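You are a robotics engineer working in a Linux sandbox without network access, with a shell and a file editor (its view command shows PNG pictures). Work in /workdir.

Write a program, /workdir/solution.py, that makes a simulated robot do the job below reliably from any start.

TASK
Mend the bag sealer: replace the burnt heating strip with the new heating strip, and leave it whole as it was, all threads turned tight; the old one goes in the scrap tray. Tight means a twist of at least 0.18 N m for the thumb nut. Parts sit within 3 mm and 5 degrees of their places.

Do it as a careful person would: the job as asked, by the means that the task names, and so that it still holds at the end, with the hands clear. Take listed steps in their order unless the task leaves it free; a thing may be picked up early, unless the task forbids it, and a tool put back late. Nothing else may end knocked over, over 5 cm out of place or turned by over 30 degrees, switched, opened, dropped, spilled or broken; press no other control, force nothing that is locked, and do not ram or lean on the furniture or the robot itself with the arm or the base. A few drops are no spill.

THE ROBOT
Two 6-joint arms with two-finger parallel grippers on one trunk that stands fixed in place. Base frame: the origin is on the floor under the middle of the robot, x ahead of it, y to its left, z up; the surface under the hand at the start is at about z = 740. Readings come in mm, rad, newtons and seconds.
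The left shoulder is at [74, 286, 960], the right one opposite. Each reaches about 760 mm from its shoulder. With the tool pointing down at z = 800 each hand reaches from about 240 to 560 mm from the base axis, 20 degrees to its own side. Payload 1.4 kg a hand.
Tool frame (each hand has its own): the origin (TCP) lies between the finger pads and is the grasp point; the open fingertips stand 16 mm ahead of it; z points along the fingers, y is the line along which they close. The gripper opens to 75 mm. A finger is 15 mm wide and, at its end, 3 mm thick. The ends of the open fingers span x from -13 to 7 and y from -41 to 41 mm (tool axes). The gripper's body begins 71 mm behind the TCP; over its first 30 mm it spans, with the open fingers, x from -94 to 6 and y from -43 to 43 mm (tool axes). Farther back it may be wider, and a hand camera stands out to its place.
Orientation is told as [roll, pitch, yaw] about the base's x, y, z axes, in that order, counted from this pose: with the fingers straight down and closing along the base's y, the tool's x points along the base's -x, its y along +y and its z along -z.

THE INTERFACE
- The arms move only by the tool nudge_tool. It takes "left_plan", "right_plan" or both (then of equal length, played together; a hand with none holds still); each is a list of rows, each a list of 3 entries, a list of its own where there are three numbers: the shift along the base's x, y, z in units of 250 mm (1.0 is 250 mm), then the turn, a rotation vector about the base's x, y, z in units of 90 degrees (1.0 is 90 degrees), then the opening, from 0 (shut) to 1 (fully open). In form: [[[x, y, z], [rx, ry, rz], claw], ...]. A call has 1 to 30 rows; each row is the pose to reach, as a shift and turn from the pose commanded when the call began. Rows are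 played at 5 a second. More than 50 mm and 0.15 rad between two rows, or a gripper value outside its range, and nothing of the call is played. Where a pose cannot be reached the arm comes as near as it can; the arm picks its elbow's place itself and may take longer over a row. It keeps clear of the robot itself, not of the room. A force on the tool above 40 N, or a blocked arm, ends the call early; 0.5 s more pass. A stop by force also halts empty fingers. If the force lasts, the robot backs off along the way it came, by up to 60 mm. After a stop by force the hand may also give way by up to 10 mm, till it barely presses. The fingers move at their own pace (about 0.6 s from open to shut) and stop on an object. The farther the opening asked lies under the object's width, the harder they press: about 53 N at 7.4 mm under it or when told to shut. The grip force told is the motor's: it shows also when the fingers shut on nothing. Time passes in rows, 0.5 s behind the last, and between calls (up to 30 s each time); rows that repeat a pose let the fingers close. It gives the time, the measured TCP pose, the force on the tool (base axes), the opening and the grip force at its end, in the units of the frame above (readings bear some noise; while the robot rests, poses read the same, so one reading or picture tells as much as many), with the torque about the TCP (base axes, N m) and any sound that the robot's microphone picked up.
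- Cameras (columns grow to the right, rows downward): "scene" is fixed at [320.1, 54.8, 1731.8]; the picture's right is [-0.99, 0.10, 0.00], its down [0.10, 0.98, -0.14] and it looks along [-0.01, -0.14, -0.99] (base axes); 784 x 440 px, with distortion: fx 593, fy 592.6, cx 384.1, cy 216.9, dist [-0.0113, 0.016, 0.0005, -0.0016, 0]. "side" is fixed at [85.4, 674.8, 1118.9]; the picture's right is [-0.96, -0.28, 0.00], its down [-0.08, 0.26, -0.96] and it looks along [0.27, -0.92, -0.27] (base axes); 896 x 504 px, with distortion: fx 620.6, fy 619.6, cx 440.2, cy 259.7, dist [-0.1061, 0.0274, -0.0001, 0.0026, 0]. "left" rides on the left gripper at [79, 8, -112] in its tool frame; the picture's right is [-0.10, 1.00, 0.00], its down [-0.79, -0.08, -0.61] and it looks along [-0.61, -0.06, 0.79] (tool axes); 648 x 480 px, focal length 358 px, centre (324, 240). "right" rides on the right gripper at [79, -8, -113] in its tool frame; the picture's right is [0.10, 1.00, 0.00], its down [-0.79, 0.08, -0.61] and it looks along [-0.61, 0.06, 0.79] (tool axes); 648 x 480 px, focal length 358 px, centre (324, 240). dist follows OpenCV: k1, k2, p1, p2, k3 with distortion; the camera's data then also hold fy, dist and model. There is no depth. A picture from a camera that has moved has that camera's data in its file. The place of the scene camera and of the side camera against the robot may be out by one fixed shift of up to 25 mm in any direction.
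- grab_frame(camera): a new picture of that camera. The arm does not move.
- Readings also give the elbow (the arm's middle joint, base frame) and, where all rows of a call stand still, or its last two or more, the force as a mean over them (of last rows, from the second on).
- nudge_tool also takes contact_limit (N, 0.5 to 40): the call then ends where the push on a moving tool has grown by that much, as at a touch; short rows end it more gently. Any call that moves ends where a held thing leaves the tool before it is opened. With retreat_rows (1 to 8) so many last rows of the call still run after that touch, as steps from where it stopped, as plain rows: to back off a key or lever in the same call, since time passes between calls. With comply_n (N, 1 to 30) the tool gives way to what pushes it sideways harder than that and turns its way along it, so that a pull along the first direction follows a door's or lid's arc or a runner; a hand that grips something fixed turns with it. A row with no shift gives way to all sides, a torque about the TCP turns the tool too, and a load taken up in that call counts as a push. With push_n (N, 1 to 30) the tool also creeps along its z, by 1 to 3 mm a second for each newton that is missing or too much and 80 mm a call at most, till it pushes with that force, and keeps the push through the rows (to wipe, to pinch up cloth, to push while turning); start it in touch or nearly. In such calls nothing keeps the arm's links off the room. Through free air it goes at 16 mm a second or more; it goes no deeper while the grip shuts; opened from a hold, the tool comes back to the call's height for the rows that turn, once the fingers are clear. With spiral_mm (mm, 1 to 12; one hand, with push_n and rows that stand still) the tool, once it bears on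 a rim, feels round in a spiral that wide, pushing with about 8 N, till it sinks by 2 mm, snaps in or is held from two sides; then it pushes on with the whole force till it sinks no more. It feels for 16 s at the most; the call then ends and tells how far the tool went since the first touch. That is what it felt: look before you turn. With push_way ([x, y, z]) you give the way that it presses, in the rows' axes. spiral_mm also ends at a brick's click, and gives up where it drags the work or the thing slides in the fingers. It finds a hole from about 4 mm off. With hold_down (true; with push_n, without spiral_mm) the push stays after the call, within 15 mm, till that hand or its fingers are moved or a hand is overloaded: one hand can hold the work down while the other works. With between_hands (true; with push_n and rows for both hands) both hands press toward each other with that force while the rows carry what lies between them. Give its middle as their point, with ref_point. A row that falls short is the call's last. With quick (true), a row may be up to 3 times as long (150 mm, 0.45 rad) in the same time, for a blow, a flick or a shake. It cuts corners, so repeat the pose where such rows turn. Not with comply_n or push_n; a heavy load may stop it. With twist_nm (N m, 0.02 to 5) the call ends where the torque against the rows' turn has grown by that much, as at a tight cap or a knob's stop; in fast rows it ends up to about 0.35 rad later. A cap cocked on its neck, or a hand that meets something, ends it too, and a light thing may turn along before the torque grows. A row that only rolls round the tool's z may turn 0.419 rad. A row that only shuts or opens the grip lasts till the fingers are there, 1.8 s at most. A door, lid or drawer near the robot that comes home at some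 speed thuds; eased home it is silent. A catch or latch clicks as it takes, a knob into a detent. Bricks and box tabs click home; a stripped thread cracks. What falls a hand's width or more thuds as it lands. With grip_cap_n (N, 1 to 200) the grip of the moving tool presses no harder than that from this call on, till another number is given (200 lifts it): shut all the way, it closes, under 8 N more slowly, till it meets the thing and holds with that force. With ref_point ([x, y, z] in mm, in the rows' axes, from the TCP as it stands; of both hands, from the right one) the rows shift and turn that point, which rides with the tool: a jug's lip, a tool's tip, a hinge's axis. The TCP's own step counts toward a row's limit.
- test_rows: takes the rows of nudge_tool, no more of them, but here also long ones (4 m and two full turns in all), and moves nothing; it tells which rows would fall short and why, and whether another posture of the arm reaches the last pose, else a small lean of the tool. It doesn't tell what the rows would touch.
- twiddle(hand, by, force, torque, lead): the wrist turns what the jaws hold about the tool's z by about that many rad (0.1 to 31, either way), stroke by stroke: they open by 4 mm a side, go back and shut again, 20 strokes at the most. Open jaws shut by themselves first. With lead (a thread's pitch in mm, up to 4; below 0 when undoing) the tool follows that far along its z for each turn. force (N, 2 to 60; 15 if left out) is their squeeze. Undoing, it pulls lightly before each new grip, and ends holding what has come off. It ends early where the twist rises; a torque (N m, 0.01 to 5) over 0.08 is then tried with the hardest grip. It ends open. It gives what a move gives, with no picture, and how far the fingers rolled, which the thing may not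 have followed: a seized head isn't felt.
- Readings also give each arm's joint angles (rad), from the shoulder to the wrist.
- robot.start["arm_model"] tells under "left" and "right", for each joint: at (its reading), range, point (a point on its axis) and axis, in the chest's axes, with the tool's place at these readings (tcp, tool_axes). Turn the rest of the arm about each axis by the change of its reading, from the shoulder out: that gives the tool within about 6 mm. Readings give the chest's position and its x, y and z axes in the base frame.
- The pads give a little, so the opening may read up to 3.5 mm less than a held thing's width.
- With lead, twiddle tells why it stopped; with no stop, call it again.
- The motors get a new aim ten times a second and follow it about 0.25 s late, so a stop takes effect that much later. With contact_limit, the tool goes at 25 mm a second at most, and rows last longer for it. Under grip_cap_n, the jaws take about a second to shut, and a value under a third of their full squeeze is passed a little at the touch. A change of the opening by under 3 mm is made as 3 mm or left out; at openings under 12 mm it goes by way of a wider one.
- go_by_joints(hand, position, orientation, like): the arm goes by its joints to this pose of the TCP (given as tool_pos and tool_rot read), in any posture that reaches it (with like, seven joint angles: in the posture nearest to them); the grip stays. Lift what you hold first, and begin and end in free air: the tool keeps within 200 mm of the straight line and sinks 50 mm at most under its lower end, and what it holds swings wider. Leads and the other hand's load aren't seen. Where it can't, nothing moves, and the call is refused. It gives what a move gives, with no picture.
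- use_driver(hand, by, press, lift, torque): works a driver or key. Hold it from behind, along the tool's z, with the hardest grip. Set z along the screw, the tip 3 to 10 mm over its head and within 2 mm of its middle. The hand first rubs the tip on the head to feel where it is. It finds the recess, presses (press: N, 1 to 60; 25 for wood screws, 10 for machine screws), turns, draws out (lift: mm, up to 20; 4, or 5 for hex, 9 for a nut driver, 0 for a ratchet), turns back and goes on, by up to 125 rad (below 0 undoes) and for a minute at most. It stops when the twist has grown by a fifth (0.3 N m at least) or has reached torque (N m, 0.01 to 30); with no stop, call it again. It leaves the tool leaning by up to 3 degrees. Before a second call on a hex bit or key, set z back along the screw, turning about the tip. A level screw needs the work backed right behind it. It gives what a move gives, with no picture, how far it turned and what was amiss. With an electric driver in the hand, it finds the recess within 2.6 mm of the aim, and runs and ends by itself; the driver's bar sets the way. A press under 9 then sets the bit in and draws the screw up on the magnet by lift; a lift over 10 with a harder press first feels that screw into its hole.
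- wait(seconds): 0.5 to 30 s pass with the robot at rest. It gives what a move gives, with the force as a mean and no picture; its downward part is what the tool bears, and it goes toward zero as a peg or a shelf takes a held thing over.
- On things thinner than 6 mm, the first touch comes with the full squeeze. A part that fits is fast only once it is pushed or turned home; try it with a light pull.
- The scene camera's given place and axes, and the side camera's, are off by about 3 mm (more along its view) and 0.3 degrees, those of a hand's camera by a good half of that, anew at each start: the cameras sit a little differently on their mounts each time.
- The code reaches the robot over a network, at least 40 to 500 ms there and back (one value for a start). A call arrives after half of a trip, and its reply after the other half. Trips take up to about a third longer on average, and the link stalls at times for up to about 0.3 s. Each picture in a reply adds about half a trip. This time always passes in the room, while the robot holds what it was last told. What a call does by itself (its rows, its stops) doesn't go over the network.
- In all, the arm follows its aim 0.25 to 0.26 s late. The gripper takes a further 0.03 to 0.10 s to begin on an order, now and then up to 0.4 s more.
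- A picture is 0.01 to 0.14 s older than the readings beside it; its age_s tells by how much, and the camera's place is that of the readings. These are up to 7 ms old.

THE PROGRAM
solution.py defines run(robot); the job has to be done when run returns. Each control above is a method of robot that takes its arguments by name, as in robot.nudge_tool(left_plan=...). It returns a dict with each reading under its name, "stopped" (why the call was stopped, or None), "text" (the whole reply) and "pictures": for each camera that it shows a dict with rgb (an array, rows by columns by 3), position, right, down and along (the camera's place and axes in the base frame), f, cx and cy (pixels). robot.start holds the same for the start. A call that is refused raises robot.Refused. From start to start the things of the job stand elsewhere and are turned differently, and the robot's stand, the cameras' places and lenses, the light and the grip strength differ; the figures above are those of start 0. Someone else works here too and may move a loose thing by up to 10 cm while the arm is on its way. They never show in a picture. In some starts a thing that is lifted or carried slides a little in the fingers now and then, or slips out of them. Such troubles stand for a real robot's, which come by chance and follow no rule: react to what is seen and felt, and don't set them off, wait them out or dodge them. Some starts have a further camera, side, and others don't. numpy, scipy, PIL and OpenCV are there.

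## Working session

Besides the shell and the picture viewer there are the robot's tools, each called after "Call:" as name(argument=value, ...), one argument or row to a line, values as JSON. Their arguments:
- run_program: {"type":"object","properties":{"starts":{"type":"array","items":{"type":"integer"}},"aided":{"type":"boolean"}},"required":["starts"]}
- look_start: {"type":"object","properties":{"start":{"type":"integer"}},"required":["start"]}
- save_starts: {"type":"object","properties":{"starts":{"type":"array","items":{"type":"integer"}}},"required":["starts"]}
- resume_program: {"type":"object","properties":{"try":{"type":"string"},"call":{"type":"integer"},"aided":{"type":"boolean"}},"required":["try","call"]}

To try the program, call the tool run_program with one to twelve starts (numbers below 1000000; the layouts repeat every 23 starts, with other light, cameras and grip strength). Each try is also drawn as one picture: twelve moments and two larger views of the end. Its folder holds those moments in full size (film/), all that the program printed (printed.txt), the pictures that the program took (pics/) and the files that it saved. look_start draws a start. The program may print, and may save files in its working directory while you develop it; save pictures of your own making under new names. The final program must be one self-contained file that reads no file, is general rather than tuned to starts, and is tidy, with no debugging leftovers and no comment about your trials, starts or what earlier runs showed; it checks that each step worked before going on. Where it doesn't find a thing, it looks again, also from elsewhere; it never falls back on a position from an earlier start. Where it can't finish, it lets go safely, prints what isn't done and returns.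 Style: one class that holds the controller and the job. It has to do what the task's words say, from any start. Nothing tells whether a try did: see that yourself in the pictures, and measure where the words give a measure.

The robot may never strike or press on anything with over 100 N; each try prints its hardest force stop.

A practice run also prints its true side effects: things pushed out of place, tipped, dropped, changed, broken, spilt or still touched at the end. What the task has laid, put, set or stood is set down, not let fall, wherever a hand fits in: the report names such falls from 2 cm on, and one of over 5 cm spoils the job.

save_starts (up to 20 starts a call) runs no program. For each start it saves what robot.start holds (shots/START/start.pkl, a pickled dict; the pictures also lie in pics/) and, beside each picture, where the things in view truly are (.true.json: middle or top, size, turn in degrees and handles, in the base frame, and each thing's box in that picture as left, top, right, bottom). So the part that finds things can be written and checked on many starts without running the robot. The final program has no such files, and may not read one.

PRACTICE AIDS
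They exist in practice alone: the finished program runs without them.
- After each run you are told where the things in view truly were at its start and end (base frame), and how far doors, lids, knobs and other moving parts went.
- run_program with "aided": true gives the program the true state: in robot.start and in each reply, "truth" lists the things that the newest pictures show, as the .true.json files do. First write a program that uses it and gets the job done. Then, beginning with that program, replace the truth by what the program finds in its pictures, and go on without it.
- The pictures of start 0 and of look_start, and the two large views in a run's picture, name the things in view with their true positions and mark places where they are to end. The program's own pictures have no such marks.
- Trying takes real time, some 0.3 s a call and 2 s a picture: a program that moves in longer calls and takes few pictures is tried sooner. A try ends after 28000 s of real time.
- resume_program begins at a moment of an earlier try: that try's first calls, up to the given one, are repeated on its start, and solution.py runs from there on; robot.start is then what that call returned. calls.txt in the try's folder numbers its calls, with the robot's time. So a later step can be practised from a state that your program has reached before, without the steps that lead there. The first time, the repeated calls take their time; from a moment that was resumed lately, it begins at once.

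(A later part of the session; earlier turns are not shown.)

View /workdir/runs/062_start144/film.png

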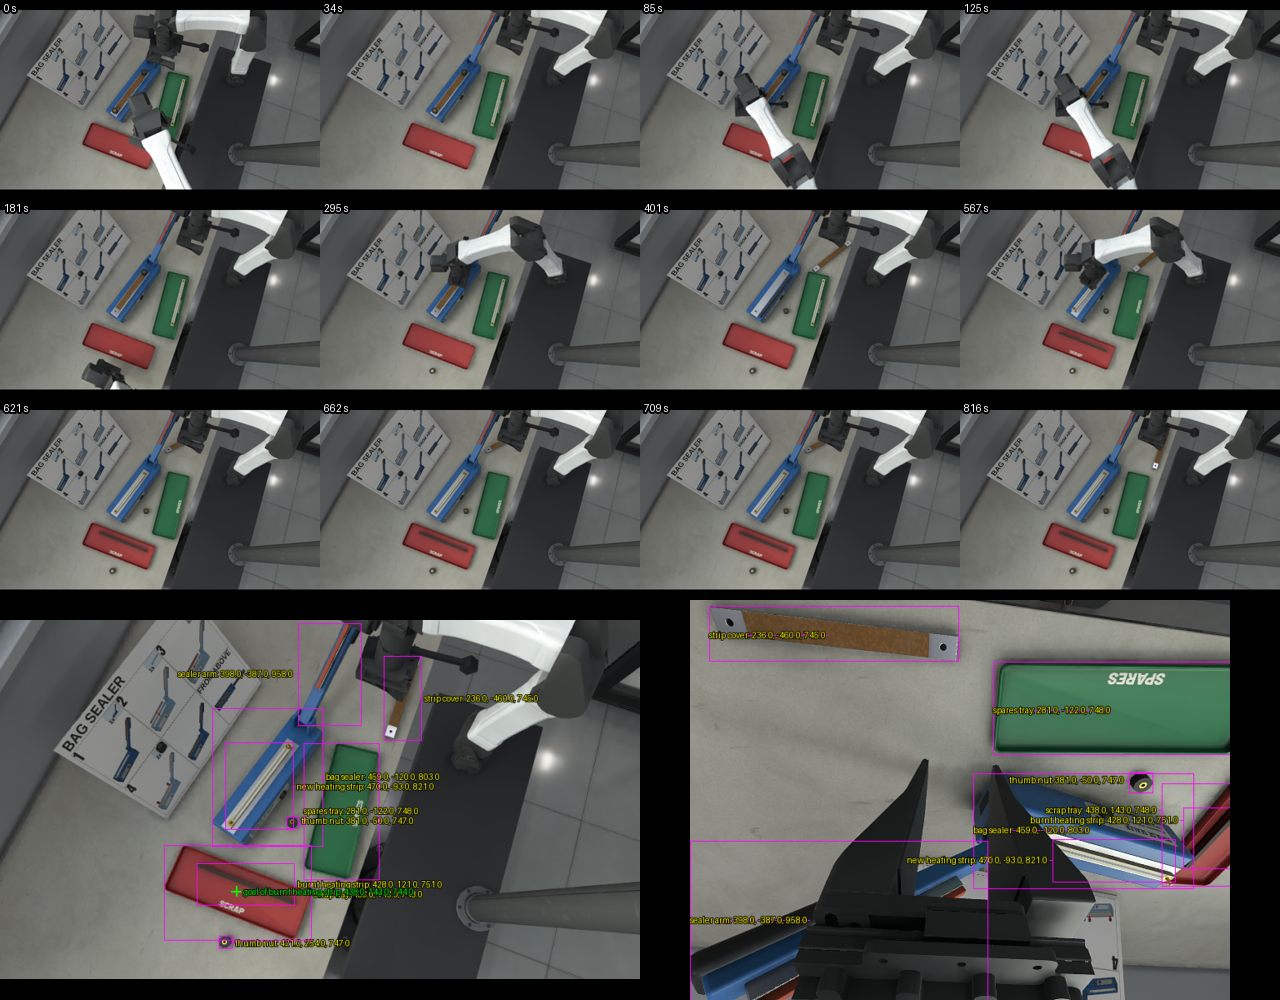

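```bash
cd /workdir; wc -l src/*.py; cat build.sh; cat ld.py
```

```text
   431 src/a_vision.py
    88 src/b_arm.py
  1149 src/c_job.py
   103 src/d_run.py
   155 src/z_dev.py
  1926 total
#!/bin/bash
# build.sh [final | extra.py]
cd /workdir
cat src/a_vision.py src/b_arm.py src/c_job.py src/d_run.py > solution.py
if [ "$1" != final ]; then cat src/z_dev.py $1 >> solution.py; fi
python -m py_compile solution.py
"""load a checkpoint into a Mender without robot (dev only)"""
import pickle, numpy as np, sys
from types import SimpleNamespace as NS
src=''.join(open('/workdir/src/'+f).read() for f in ('a_vision.py','b_arm.py','c_job.py','d_run.py'))
G={}; exec(compile(src,'sol','exec'),G); globals().update(G)
np.set_printoptions(suppress=True,linewidth=200,precision=1)
def load(f):
    m=Mender.__new__(Mender); m.__dict__.update(pickle.load(open('/workdir/runs/'+f+'.pkl','rb')))
    m.parts={k:ATTITUDES[k][m._att.get(k,0)] for k in PARTS}; return m
```

```bash
cd /workdir; cat src/b_arm.py
```

```text
# ---------------------------------------------------------------- the arms

SIDE = {"left": 1, "right": -1}
OTHER = {"left": "right", "right": "left"}
TIP = np.array([2.0, 0.0, 16.0])          # the middle between the fingertips, in the tool frame
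DOWN = np.diag([-1.0, 1.0, -1.0])
BODY = [(np.eye(4), (-200, -600, 600), (160, 600, 839))] + [
    (frame((60, 300 * side, 0)), (-50, -60, 0), (70, 60, 1020)) for side in (1, -1)]


def hand_pose(tip, yaw, lean=0.0, tilt=0.0):
    """The tool with its fingertips at a point; they lean away from the camera and tilt sideways (degrees)."""
    axes = turn([0, 0, yaw]) @ turn([tilt * DEG, 0, 0]) @ turn([0, -lean * DEG, 0]) @ DOWN
    return frame(tip, axes) @ frame(-TIP)


def raised(pose, height):
    return frame(height * UP) @ pose


def step_to(start, goal):
    """The shift and the turn, along and about the base's axes, from one pose to another."""
    return np.r_[goal[:3, 3] - start[:3, 3], turn_of(goal[:3, :3] @ start[:3, :3].T)]


def stepped(pose, step):
    return frame(pose[:3, 3] + step[:3], turn(step[3:]) @ pose[:3, :3])


def between(start, goal, pace=35.0):
    """Poses on the straight way from one pose to another."""
    step = step_to(start, goal)
    count = max(1, int(np.ceil(max(np.linalg.norm(step[:3]) / pace, np.linalg.norm(step[3:]) / 0.13))))
    return [stepped(start, step * i / count) for i in range(1, count + 1)]


def linkage(hand, pose):
    """The arm at a tool pose: a point on each joint's axis, the axes, and about how many mm it keeps off its limits."""
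    x, z = pose[:3, 0], pose[:3, 2]
    base, wrist = np.array([60.0, 300 * SIDE[hand], 960]), at(pose, (-43.8, 0, -166.4))
    out, across, _ = turn([0, 0, np.arctan2(*(wrist - base)[1::-1])]).T
    pitch = np.arctan2(z @ out, z[2]) % (2 * np.pi)
    shoulder, crook = base + 20 * out, wrist - 74 * (np.sin(pitch) * out + np.cos(pitch) * UP)
    stretch = np.linalg.norm(crook - shoulder)
    knee = np.arccos(np.clip((stretch ** 2 - 264 ** 2 - 252.2 ** 2) / (2 * 264 * 252.2), -1, 1))
    upper = (np.arctan2((crook - shoulder) @ out, crook[2] - 960)
             - np.arctan2(252.2 * np.sin(knee), 264 + 252.2 * np.cos(knee)))
    elbow = shoulder + 264 * (np.sin(upper) * out + np.cos(upper) * UP)
    sway = np.cos(pitch) * out - np.sin(pitch) * UP
    roll = np.arctan2(-sway @ pose[:3, 1], sway @ x)
    angles = 2.7 - knee, 1.46 - abs(pitch - upper - knee - 0.24), np.arccos(abs(z @ across)) - 0.15, 1.97 - abs(roll)
    ease = min(503 - stretch, 200 * min(angles))
    return np.array([base, shoulder, elbow, crook, wrist, wrist]), np.array([UP, across, across, across, sway, z]), ease


def bend(hand, pose, offsets):
    """What takes a pose as the motors read it to the true one, when the joints are off by these angles."""
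    points, axes, _ = linkage(hand, pose)
    whole = np.eye(4)
    for point, axis, angle in zip(points, axes, offsets):
        swing = turn(axis * angle)
        whole = whole @ frame(point - swing @ point, swing)
    return whole


def arm_balls(hand, pose, opening):
    """Balls (x, y, z, radius) that fill the hand and the arm."""
    finger = np.array([(2, -2, 10, 5), (0, 4, -12, 9), (-25, 2, -14, 7), (0, 12, -32, 11), (-48, 5, -32, 9),
                       (0, 21, -52, 13), (-45, 14, -55, 13), (-84, 6, -55, 12)], float) + (0, opening / 2, 0, 0)
    half = np.vstack([finger, (0, 31, -80, 18), (-84, 31, -80, 18)])
    balls = np.vstack([half, half * (1, -1, 1, 1), (79, 0, -112, 34), (35, 0, -112, 15), (-44, 0, -110, 40)])
    balls[:, :3] = at(pose, balls[:, :3])
    (_, _, elbow, crook, wrist, _), axes, _ = linkage(hand, pose)
    links = [wrist, wrist - 45 * axes[4], crook - 25 * axes[4], *np.linspace(crook, elbow, 4, endpoint=False)]
    return np.vstack([balls, np.column_stack([links, np.full(len(links), 42.0)])])


def gap(balls, blocks):
    """The least distance between balls and blocks (pose, low corner, high corner); one for each set of balls."""
    least = np.inf
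    for pose, low, high in blocks:
        local = at(inv(pose), balls[..., :3])
        out = np.maximum(low - local, local - high)
        apart = np.linalg.norm(np.maximum(out, 0), axis=-1) + np.minimum(out.max(-1), 0) - balls[..., 3]
        least = np.minimum(least, apart.min(-1))
    return least
```

```bash
cd /workdir; sed -n 1,420p src/c_job.py
```

```text
# ---------------------------------------------------------------- the job

def part(title, pattern, model, half, depth, seat, catch, grips):
    """What is known of a part.

    half: half its length and width; depth: its height; seat: its place on the sealer;
    catch: how high over its seat it is when a stud begins to enter it.
    """
    is_round, radius = half[0] == half[1], max(half[1], depth / 2)
    xs = np.linspace(radius - half[0], half[0] - radius, 1 if radius == half[0] else 12)
    return SimpleNamespace(
        title=title, model=model, pattern=pattern, round=is_round, half=half, depth=depth, seat=frame(seat),
        catch=catch, grips=grips, opening=37 if half[1] > 12 else min(2 * half[1] + 11, 32),
        hole=np.array([0 if is_round else -STUD_X, 0, -depth / 2]),
        balls=np.array([(x, 0, -depth / 2, radius) for x in xs]),
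        hull=box((-half[0], half[0]), (-half[1], half[1]), (-depth, 0)))


def bar_grips(depth):
    """Ways to hold a bar near its hole at -x, the best first. Only level ones can set it on the studs."""
    ways = [(lean, 0) for lean in (0, 10, -10, 20, 30)]
    ways += [(0, side * tilt) for tilt in (10, 15, 20, 24, 28) for side in (1, -1)]
    return [hand_pose((35 - STUD_X, 0, 2 - depth + 0.12 * abs(tilt)), 0, lean, tilt) for lean, tilt in ways]


def attitudes(thing, material, colour):
    """The ways in which a part may lie, each described like a part: upright, on its side and on its back."""
    (a, b), c = thing.half, thing.depth / 2
    side, back = ((c, b), drum(0, a, (-c, c))[:, ::-1]), ((a, b), drum(0, a, (-c, c)))
    if not thing.round:
        side, back = ((a, c), box((-a, a), (-c, c), (-b, b))), ((a, b), box((-a, a), (-b, b), (-c, c)))
    ways = [thing]
    for half, corners in (side, back):
        depth = np.ptp(corners[:, 2])
        grips = [hand_pose((0, 0, -depth / 2), 0, lean) @ frame((0, 0, 4)) for lean in (-10, 25, -30, 40, 10)]
        pattern, model = slab(material, *half, 10, thing.pattern.cell), contour_model(corners - depth / 2 * UP, colour)
        ways.append(part(thing.title, pattern, model, half, depth, (0, 0, 0), 0,
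                         grips if thing.round else bar_grips(min(depth, 14))))
    return ways


def hinged(hole, tilt, yaw):
    """The turn of a part about its hole that lifts its far end and swings it sideways."""
    return frame(hole, turn([0, 0, yaw]) @ turn([0, -tilt, 0])) @ frame(-hole)


def sloped(point, yaw, slope):
    """The pose of a part whose x rises at that angle."""
    return flat(point, yaw) @ frame(axes=turn([0, -slope, 0]))


def aligned(pose, other):
    """Of a symmetric part's two equal poses, the one whose x points more like the other's."""
    return pose @ flat((0, 0, 0), np.pi * (pose[:3, 0] @ other[:3, 0] < 0))


def is_tilted(tool):
    return abs(tool[2, 1]) > 7 * DEG


def lead(angle):
    return PITCH * angle / (2 * np.pi)


def nut_grip(lean, tilt=0):
    return hand_pose((-1, 0, 5 * np.sin(lean * DEG) + 0.12 * abs(tilt) - 10.5), 0, lean, tilt)


TURNING_GRIPS = [nut_grip(lean) for lean in (15, 10, 20, 25, 5, 30, 0, 35)]
NUT_GRIPS = TURNING_GRIPS + [nut_grip(42), nut_grip(-15)] + [    # the further ones get a nut out of a corner
    nut_grip(lean, side * tilt) for tilt in (12, 20) for lean in (40, 25, 10) for side in (1, -1)]
PARTS = dict(
    old=part("burnt strip", PATTERNS["old"], old_strip_model, (118, 7), 9, (0, 0, 9), 21, bar_grips(9)),
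    new=part("new strip", PATTERNS["new"], new_strip_model, (118, 7), 9, (0, 0, 9), 21, bar_grips(9)),
    cover=part("strip cover", PATTERNS["cover"], cover_model, (123, 12), 11, (0, 0, 12), 12.5, bar_grips(11)),
    rear=part("rear nut", PATTERNS["nut"], nut_model, (13, 13), 14, (-STUD_X, 0, 26), 9.5, NUT_GRIPS),
    front=part("front nut", PATTERNS["nut"], nut_model, (13, 13), 14, (STUD_X, 0, 26), 9.5, NUT_GRIPS))
ATTITUDES = {name: attitudes(PARTS[name], *looks) for name, looks in dict(
    old=("burnt", DARK), new=("cream", CREAM), cover=("steel", ANY), rear=("dark", DARK), front=("dark", DARK)).items()}
NUTS = ("front", "rear")
HOME = {"left": hand_pose((230, 400, 975), 0.4), "right": hand_pose((235, -340, 975), 0)}
HOVER, OVER_STUDS = 28.0, 42.0
BACK = frame((0, 0, -50))    # a tool pose drawn back from what it holds
SINK = 12.0                  # how far a hole is sent down over the top of its stud
TIGHT = 0.33                 # N m; well over the twist asked, since friction blurs the reading
WORK_AREA = (375, -50), (245, 590)    # its middle, and half its depth and width
TRAYS = ("spares", "scrap")
TRAY_WALLS = ([((-160, y - 2, -4), (160, y + 2, 12)) for y in (-53, 53)]
              + [((x - 2, -55, -4), (x + 2, 55, 12)) for x in (-158, 158)])
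SCRAP_SPOTS = ((0, 0, 0), (0, 20, 0), (0, -20, 0), (0, 0, 10), (0, 0, -10),    # x, y and degrees in the tray
               (20, 20, 0), (20, -20, 0), (-20, 20, 0), (-20, -20, 0))


class Setback(Exception):
    """A step went wrong and can be tried again."""


TROUBLES = Setback, ValueError, cv2.error    # the last two come of a picture that gives nothing to work on


class Mender:
    """The controller and the job."""

    def __init__(self, robot):
        self.robot, self.state = robot, robot.start
        self.opening = dict(left=75.0, right=75.0)
        self.sent = {hand: self.reading(hand) for hand in SIDE}    # the reading that the last command stands for
        self.camera = {hand: inv(self.reading(hand)) @ make_view(robot.start["pictures"][hand]).pose for hand in SIDE}
        self.mount = {hand: np.zeros(3) for hand in SIDE}    # how far each hand's camera sits from its given place
        self.correction = np.eye(4)                          # from the scene camera's given place to its true one
        self.anchor = None                                   # the sealer's pose when that was last worked out
        # Each arm's joint offsets, then the sealer's x, y and yaw, with their covariance.
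        self.belief = np.zeros(15)
        self.doubt = np.diag(np.r_[np.tile([1.2, 1.5, 1.8, 2.5, 1.5, 3.0], 2) * DEG, 0, 0, 0] ** 2)
        self.parts = dict(PARTS)                             # each part in its present attitude
        self.lying = {}                                      # poses of the trays and of the loose parts
        self.fitted = {"old": 0.0, "cover": 0.0, "rear": 0.0, "front": 0.0}    # each one's height over its seat
        self.tight = set()                                   # the nuts that have been put back and tightened
        self.held = None
        self.stray = None                                    # a part that has slipped and lies where it fell
        self.buried = False                                  # whether the burnt strip may lie under the loose cover
        self.last = {}                                       # where each loose part was last seen or held
        self.searched = []                                   # where a close look didn't find the fallen part
        self.reserved = {}                                   # spots kept free for bars that are still on the sealer
        self.overviews = []
        self.surveyed = False
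        self.tries = 0                                       # how often the present step has gone wrong

    # ------------------------------------------------------------ where the hands and the things are

    def reading(self, hand):
        axes = Rotation.from_euler("xyz", self.state[f"{hand}_tool_rot"]).as_matrix() @ DOWN
        return frame(self.state[f"{hand}_tool_pos"], axes)

    def bent(self, hand, reading, belief=None):
        first = 0 if hand == "left" else 6
        return bend(hand, reading, (self.belief if belief is None else belief)[first:first + 6])

    def tool(self, hand):
        reading = self.reading(hand)
        return self.bent(hand, reading) @ reading

    def aim(self, hand):
        return self.bent(hand, self.sent[hand]) @ self.sent[hand]

    def as_read(self, hand, pose):
        return inv(self.bent(hand, inv(self.bent(hand, pose)) @ pose)) @ pose

    def sealer(self, belief=None):
        x, y, yaw = (self.belief if belief is None else belief)[12:]
        return flat((x, y, TABLE + RAIL), yaw)

    def place_of(self, name):
        if name in self.fitted:
            return raised(self.sealer() @ self.parts[name].seat, self.fitted[name])
        return self.lying[name]

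    def sealer_blocks(self):
        sealer = self.sealer()
        return [(sealer, (-188, -43, -RAIL), (132, 43, -2)), (sealer, (-110, 0, -65), (60, 54, -25)),
                (sealer, (-194, -32, 0), (-152, 32, 50)),
                (sealer @ frame((-172, 0, 37), turn([0, 40 * DEG, 0])), (-340, -26, -24), (0, 26, 26))]

    def blocks(self, but=(), studs=False):
        """What stands in the way, the table first, apart from the parts named."""
        parts = [name for name in [*self.fitted, *self.lying] if name in PARTS and name not in but]
        return ([(np.eye(4), (0, -900, 0), (1000, 900, TABLE - 2))] + self.sealer_blocks()
                + [(self.place_of(name), self.parts[name].hull[0], self.parts[name].hull[-1]) for name in parts]
                + [(self.lying[tray], low, high) for tray in TRAYS if tray in self.lying for low, high in TRAY_WALLS]
                + [(self.sealer(), (x - 3, -3, 0), (x + 3, 3, STUD_TOP)) for x in (-STUD_X, STUD_X) if studs])

    def room(self, hand, pose, opening, blocks):
        """How far the arm keeps from the things at a pose; below 0 also where it can't get."""
        ease = linkage(hand, pose)[2]
        if ease < -25:
            return ease
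        reading = self.as_read(hand, pose)
        ease = min(linkage(hand, reading)[2], gap(arm_balls(hand, reading, opening)[:-5], BODY))
        return ease if ease < 0 else gap(arm_balls(hand, pose, opening), blocks)

    # ------------------------------------------------------------ moving

    def play(self, hand, poses, openings=None, touching=False, **options):
        """Take a hand through poses, five a second. Returns why the robot stopped, if it did.

        What the hand falls short in free air is made up for from the next move on: wholly after a
        long move, where it is sag, and in part after a short one, where it is mostly friction.
        """
        openings = np.broadcast_to(self.opening[hand] if openings is None else openings, len(poses))
        self.opening[hand] = float(openings[-1])
        for first in range(0, len(poses), 22):
            sent, aims = self.sent[hand], [self.as_read(hand, pose) for pose in poses[first:first + 22]]
            steps = [step_to(sent, aim) for aim in aims]
            rows = [[(step[:3] / 250).tolist(), (step[3:] / (90 * DEG)).tolist(), float(opening) / 75]
                    for step, opening in zip(steps, openings[first:])]
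            try:
                self.state = self.robot.nudge_tool(**{f"{hand}_plan": rows}, **options)
            except self.robot.Refused as refusal:
                raise Setback(f"the {hand} arm refused a move: {refusal}") from refusal
            share = np.r_[np.full(3, min(1, 0.4 + np.linalg.norm(steps[-1][:3]) / 120)), 1, 1, 1]
            share = 1 if self.state["stopped"] else 0 if touching else share
            self.sent[hand] = stepped(aims[-1], share * step_to(aims[-1], self.reading(hand)))
            if self.state["stopped"]:
                break
        self.check_grip()
        return self.state["stopped"]

    def check_grip(self):
        if self.held and self.state[f"{self.held.hand}_grip_width"] < 2 * self.parts[self.held.name].half[1] - 6.5:
            self.last[self.held.name] = self.tool(self.held.hand) @ self.held.pose
            self.stray, self.held = self.held.name, None
            self.lying.pop(self.stray, None)
            raise Setback(f"the {self.parts[self.stray].title} slipped out of the fingers")

    def go(self, hand, pose, opening=None, step=35.0, **options):
        return self.play(hand, between(self.aim(hand), pose, step) + [pose], opening, **options)

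    def off(self, hand, pose):
        """From the fingertips to where they would be at a pose."""
        return at(pose, TIP) - at(self.tool(hand), TIP)

    def settle(self, hand, pose, within, opening=None, step=12.0):
        for _ in range(4):
            self.go(hand, pose, opening, step)
            if np.linalg.norm(self.off(hand, pose)[:2]) < within:
                break

    def set_fingers(self, hand, opening):
        self.play(hand, [self.aim(hand)] * 3, opening, True)

    def rise(self, hand, height, step):
        """Raise a hand from where it is; close to the robot's body, also away from that."""
        tool = self.tool(hand)
        self.go(hand, frame((0.5 * height * (tool[0, 3] < 205), 0, height)) @ tool, step=step)

    def aloft(self, hand, pose):
        """The pose lifted over the sealer, and drawn in as far as the arm needs for that."""
        pose = raised(pose, max(0, TABLE + RAIL + 70 - at(pose, TIP)[2]))
        inward = np.array([60, 300 * SIDE[hand], pose[2, 3]]) - pose[:3, 3]
        ways = [frame(inward * k / np.linalg.norm(inward)) @ pose for k in range(0, 120, 10)]
        return next((way for way in ways if linkage(hand, self.as_read(hand, way))[2] > 0), pose)

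    def route(self, hand, start, goal, opening, held):
        """The shortest way through free air that has room, else the roomiest one, as poses; or None."""
        blocks = self.blocks([held.name] if held else [], True)

        def room(pose):
            least = self.room(hand, pose, opening, blocks)
            if held:
                balls = self.parts[held.name].balls.copy()
                balls[:, :3] = at(pose @ held.pose, balls[:, :3])
                least = min(least, gap(balls, blocks + BODY) + 4)
            return least

        def wanted(pose):
            """The hand strays by a centimetre on its way, but hardly when it goes straight up or down."""
            return min(22, *(there + 0.6 * np.linalg.norm(step_to(end, pose) * (1, 1, 0, 60, 60, 60))
                             for end, there in ends))

        side, ends = SIDE[hand], [(end, room(end) - 2) for end in (start, goal)]
        up, over = self.aloft(hand, start), self.aloft(hand, goal)
        inward = flat((60, 300 * side, 0), -0.4 * side) @ frame((-60, -300 * side, 0))
        hubs = [hand_pose((x, y, 930), yaw)
                for x, y in ((310, 150 * side), (300, 300 * side), (330, 0), self.belief[12:14])
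                for yaw in (-0.5 * side, yaw_of(goal) + np.pi, yaw_of(start) + np.pi)] + [inward @ up, inward @ over]
        best = (-np.inf, None)
        for stops in [[goal], [up, goal], [over, goal], [up, over, goal]] + [[up, hub, over, goal] for hub in hubs]:
            legs = list(zip([start] + stops, stops))
            rooms = np.array([(room(pose), wanted(pose)) for leg in legs for pose in between(*leg, 15)])
            spare = (rooms[:, 0] - rooms[:, 1]).min()
            if rooms[:, 0].min() > min(0, ends[0][1]) and spare > best[0] + 1:
                best = spare, [pose for leg in legs for pose in between(*leg) + [leg[1]]]
            if best[0] >= 0:
                break
        return best[1]

    def travel(self, hand, goal, opening=None, alone=True):
        """Take a hand to a pose through free air; alone, once the other one is out of the way."""
        other = OTHER[hand]
        if alone and np.linalg.norm(self.off(other, HOME[other])) > 30:
            self.travel(other, HOME[other], alone=False)
        if opening and opening < self.opening[hand] - 10:
            self.set_fingers(hand, opening)
        held = self.held if self.held and self.held.hand == hand else None
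        width = 2 * self.parts[held.name].half[1] if held else max(self.opening[hand], opening or 0)
        poses = self.route(hand, self.aim(hand), goal, width, held)
        if not poses:
            raise Setback(f"no free way for the {hand} hand")
        if self.play(hand, poses, opening) or np.linalg.norm(self.off(hand, goal)) > 20:
            raise Setback(f"the {hand} arm was stopped on its way")

    def lower(self, hand, pose):
        """Go down to a pose, pressing with a few newtons at most. Returns how far above it the hand came to rest."""
        extra = 0
        for _ in range(3):
            self.go(hand, raised(pose, -extra), step=4.0, touching=True, contact_limit=15)
            above = -self.off(hand, pose)[2]
            if above < 1.8 or extra >= 8:
                break
            extra = min(8, extra + above)
        return above

    # ------------------------------------------------------------ seeing

    def look(self, hand):
        view = make_view(self.robot.grab_frame(camera=hand)["pictures"][hand])
        view.hand, view.reading = hand, view.pose @ inv(self.camera[hand])
        self.aim_view(view)
        view.blind |= shade(view, [at(view.tool, hull) for hull in finger_hulls(self.state[f"{hand}_grip_width"])], 3)
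        return view

    def aim_view(self, view):
        view.tool = self.bent(view.hand, view.reading) @ view.reading
        view.pose = view.tool @ frame(self.mount[view.hand]) @ self.camera[view.hand]

    def find_mount(self, hand):
        """Measure how the hand's camera sits, by where it sees the open fingertips."""
        view = make_view(self.robot.grab_frame(camera=hand)["pictures"][hand])
        view.pose = self.camera[hand]
        model = finger_model(self.state[f"{hand}_grip_width"])
        found = locate(view, model, np.eye(4), (2, 2, 2, 0.01, 0.01, 0.01), span=4)
        if found.share > 0.3:
            self.mount[hand] = -found.pose[:3, 3]

    def sealer_edges(self):
        bar = next((name for name in ("cover", "new", "old") if name in self.fitted), None)
        return sealer_model(bar, {end: 26 + self.fitted[name] if name in self.fitted else None
                                  for end, name in ((-1, "rear"), (1, "front"))}, "old" in self.fitted)

    def see_sealer(self, view, span=8):
        """Find the sealer in a hand's view and learn the arm's offsets from it. Returns its pose in that view."""
        guess, hand = self.sealer(), view.hand
        about = np.array([np.clip(at(inv(guess), view.tool[:3, 3])[0], -STUD_X, STUD_X), 0, 0])
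        few_edges = "cover" in self.fitted and "old" not in self.fitted
        spread = (15, 15, 0.5, 0.2, 0.2, 4) if few_edges else (15, 15, 6, 3, 3, 4)
        found = locate(view, self.sealer_edges(), guess, spread, about, span, min(span // 5, 8))
        if found.share < 0.6:
            if span < 30:
                return self.see_sealer(view, 32)
            raise Setback("the sealer isn't where it was")
        as_read = inv(self.bent(hand, view.reading)) @ found.pose

        def miss(belief):
            seen = self.bent(hand, view.reading, belief) @ as_read
            return twist(frame(-about) @ inv(self.sealer(belief)) @ seen @ frame(about))

        now = miss(self.belief)
        slopes = np.column_stack([(miss(self.belief + 1e-5 * e) - now) / 1e-5 for e in np.eye(15)])
        noise = found.doubt + np.diag(np.r_[0.6, 0.6, 0.8, np.full(3, 0.25 * DEG)] ** 2)
        self.doubt += np.diag(np.r_[np.full(12, 0.03 * DEG), 0.2, 0.2, 0.05 * DEG] ** 2)
        if now @ np.linalg.solve(slopes @ self.doubt @ slopes.T + noise, now) > 30:
            self.doubt[12:, 12:] += np.diag([20, 20, 5 * DEG]) ** 2
        gain = self.doubt @ slopes.T @ np.linalg.inv(slopes @ self.doubt @ slopes.T + noise)
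        self.belief -= gain @ now
        self.doubt -= gain @ slopes @ self.doubt
        self.aim_view(view)
        return self.bent(hand, view.reading) @ as_read

    def match_part(self, view, name, guess, span):
        """Fit a part that lies near the guess, by the end that is under the hand.

        A fallen one may lie aslant. The bare outline of a toppled one tells little of its
        distance, so it is kept at the height and slope of the guess.
        """
        thing = self.parts[name]
        about = (min(0, 28 - thing.half[0]), 0, 0)
        spin, swing = (0.01, 0) if thing.round else (5, span // 4) if about[0] else (90, 3 * span)
        slack = (8, 10, 5) if name == self.stray else (2.5, 0.6, 0.6)
        found = locate(view, thing.model, guess, (15, 15, *slack, spin), about, span, swing)
        if thing is not PARTS[name]:
            pose, eye = guess @ flat((0, 0, 0), yaw_of(found.pose) - yaw_of(guess)), view.pose[:3, 3]
            ray, offset = at(found.pose, about) - eye, at(pose, about) - eye
            found.pose = frame(ray * offset[2] / ray[2] - offset) @ pose
        return found

    def see_part(self, view, name, guess):
        for span in (8, 30):
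            found = self.match_part(view, name, guess, span)
            if found.share > 0.6:
                return found.pose
        raise Setback(f"the {self.parts[name].title} isn't where it was")

    def see_held(self, view):
        """Measure how the part sits in the fingers, and hide it from what else is sought in the view.

        It is taken to sit about as it was grasped, unless a pose further from that fits clearly better.
        Tells whether it was found.
        """
        held, thing = self.held, self.parts[self.held.name]
        guess, about = view.tool @ held.grasped, at(inv(held.grasped), TIP)
        priors = ([(1.5, 0.6, 1, 1, 1.5, 0.01), (6, 0.8, 5, 2, 15, 0.01)] if thing.round else
                  [(3, 0.5, 1.5, 1.5, 1.2, 0.3), (15, 0.6, 4, 2, 10, 0.6)])
        found, slid = (locate(view, thing.model, guess, spread, about, 2 * spread[0]) for spread in priors)
        if slid.share > max(found.share + 0.1, 0.55):
            found, held.grasped = slid, inv(view.tool) @ slid.pose
        if found.share > 0.45:
            held.pose = inv(view.tool) @ found.pose
        view.blind |= shade(view, [at(view.tool @ held.pose, drum(0, 13, (-14, 0)) if thing.round else thing.hull)])
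        return found.share > 0.45

    def look_at(self, end, height=45, swing=0, inward=0):
        """A view of the sealer's front or rear end, by the hand on that side."""
        hand, nut = "left" if end == "front" else "right", at(self.sealer(), self.parts[end].seat[:3, 3])
        yaw = np.arctan2(nut[1] - 300 * SIDE[hand], nut[0] - 60)
        for back in range(inward, 200, 10):
            way = hand_pose(nut + height * UP - back * turn([0, 0, yaw])[:, 0], yaw - swing * DEG * SIDE[hand], 15)
            if self.room(hand, way, 75, self.blocks()) > 15:
                self.travel(hand, way, 75)
                return self.look(hand)
        raise Setback(f"the sealer's {end} end is out of reach")

    def go_home(self):
        for hand in SIDE:
            if np.linalg.norm(self.off(hand, HOME[hand])) > 30:
                self.travel(hand, HOME[hand], alone=False)

    def look_down(self):
        """The scene camera's view, with the arms and what they hold marked as hidden."""
```

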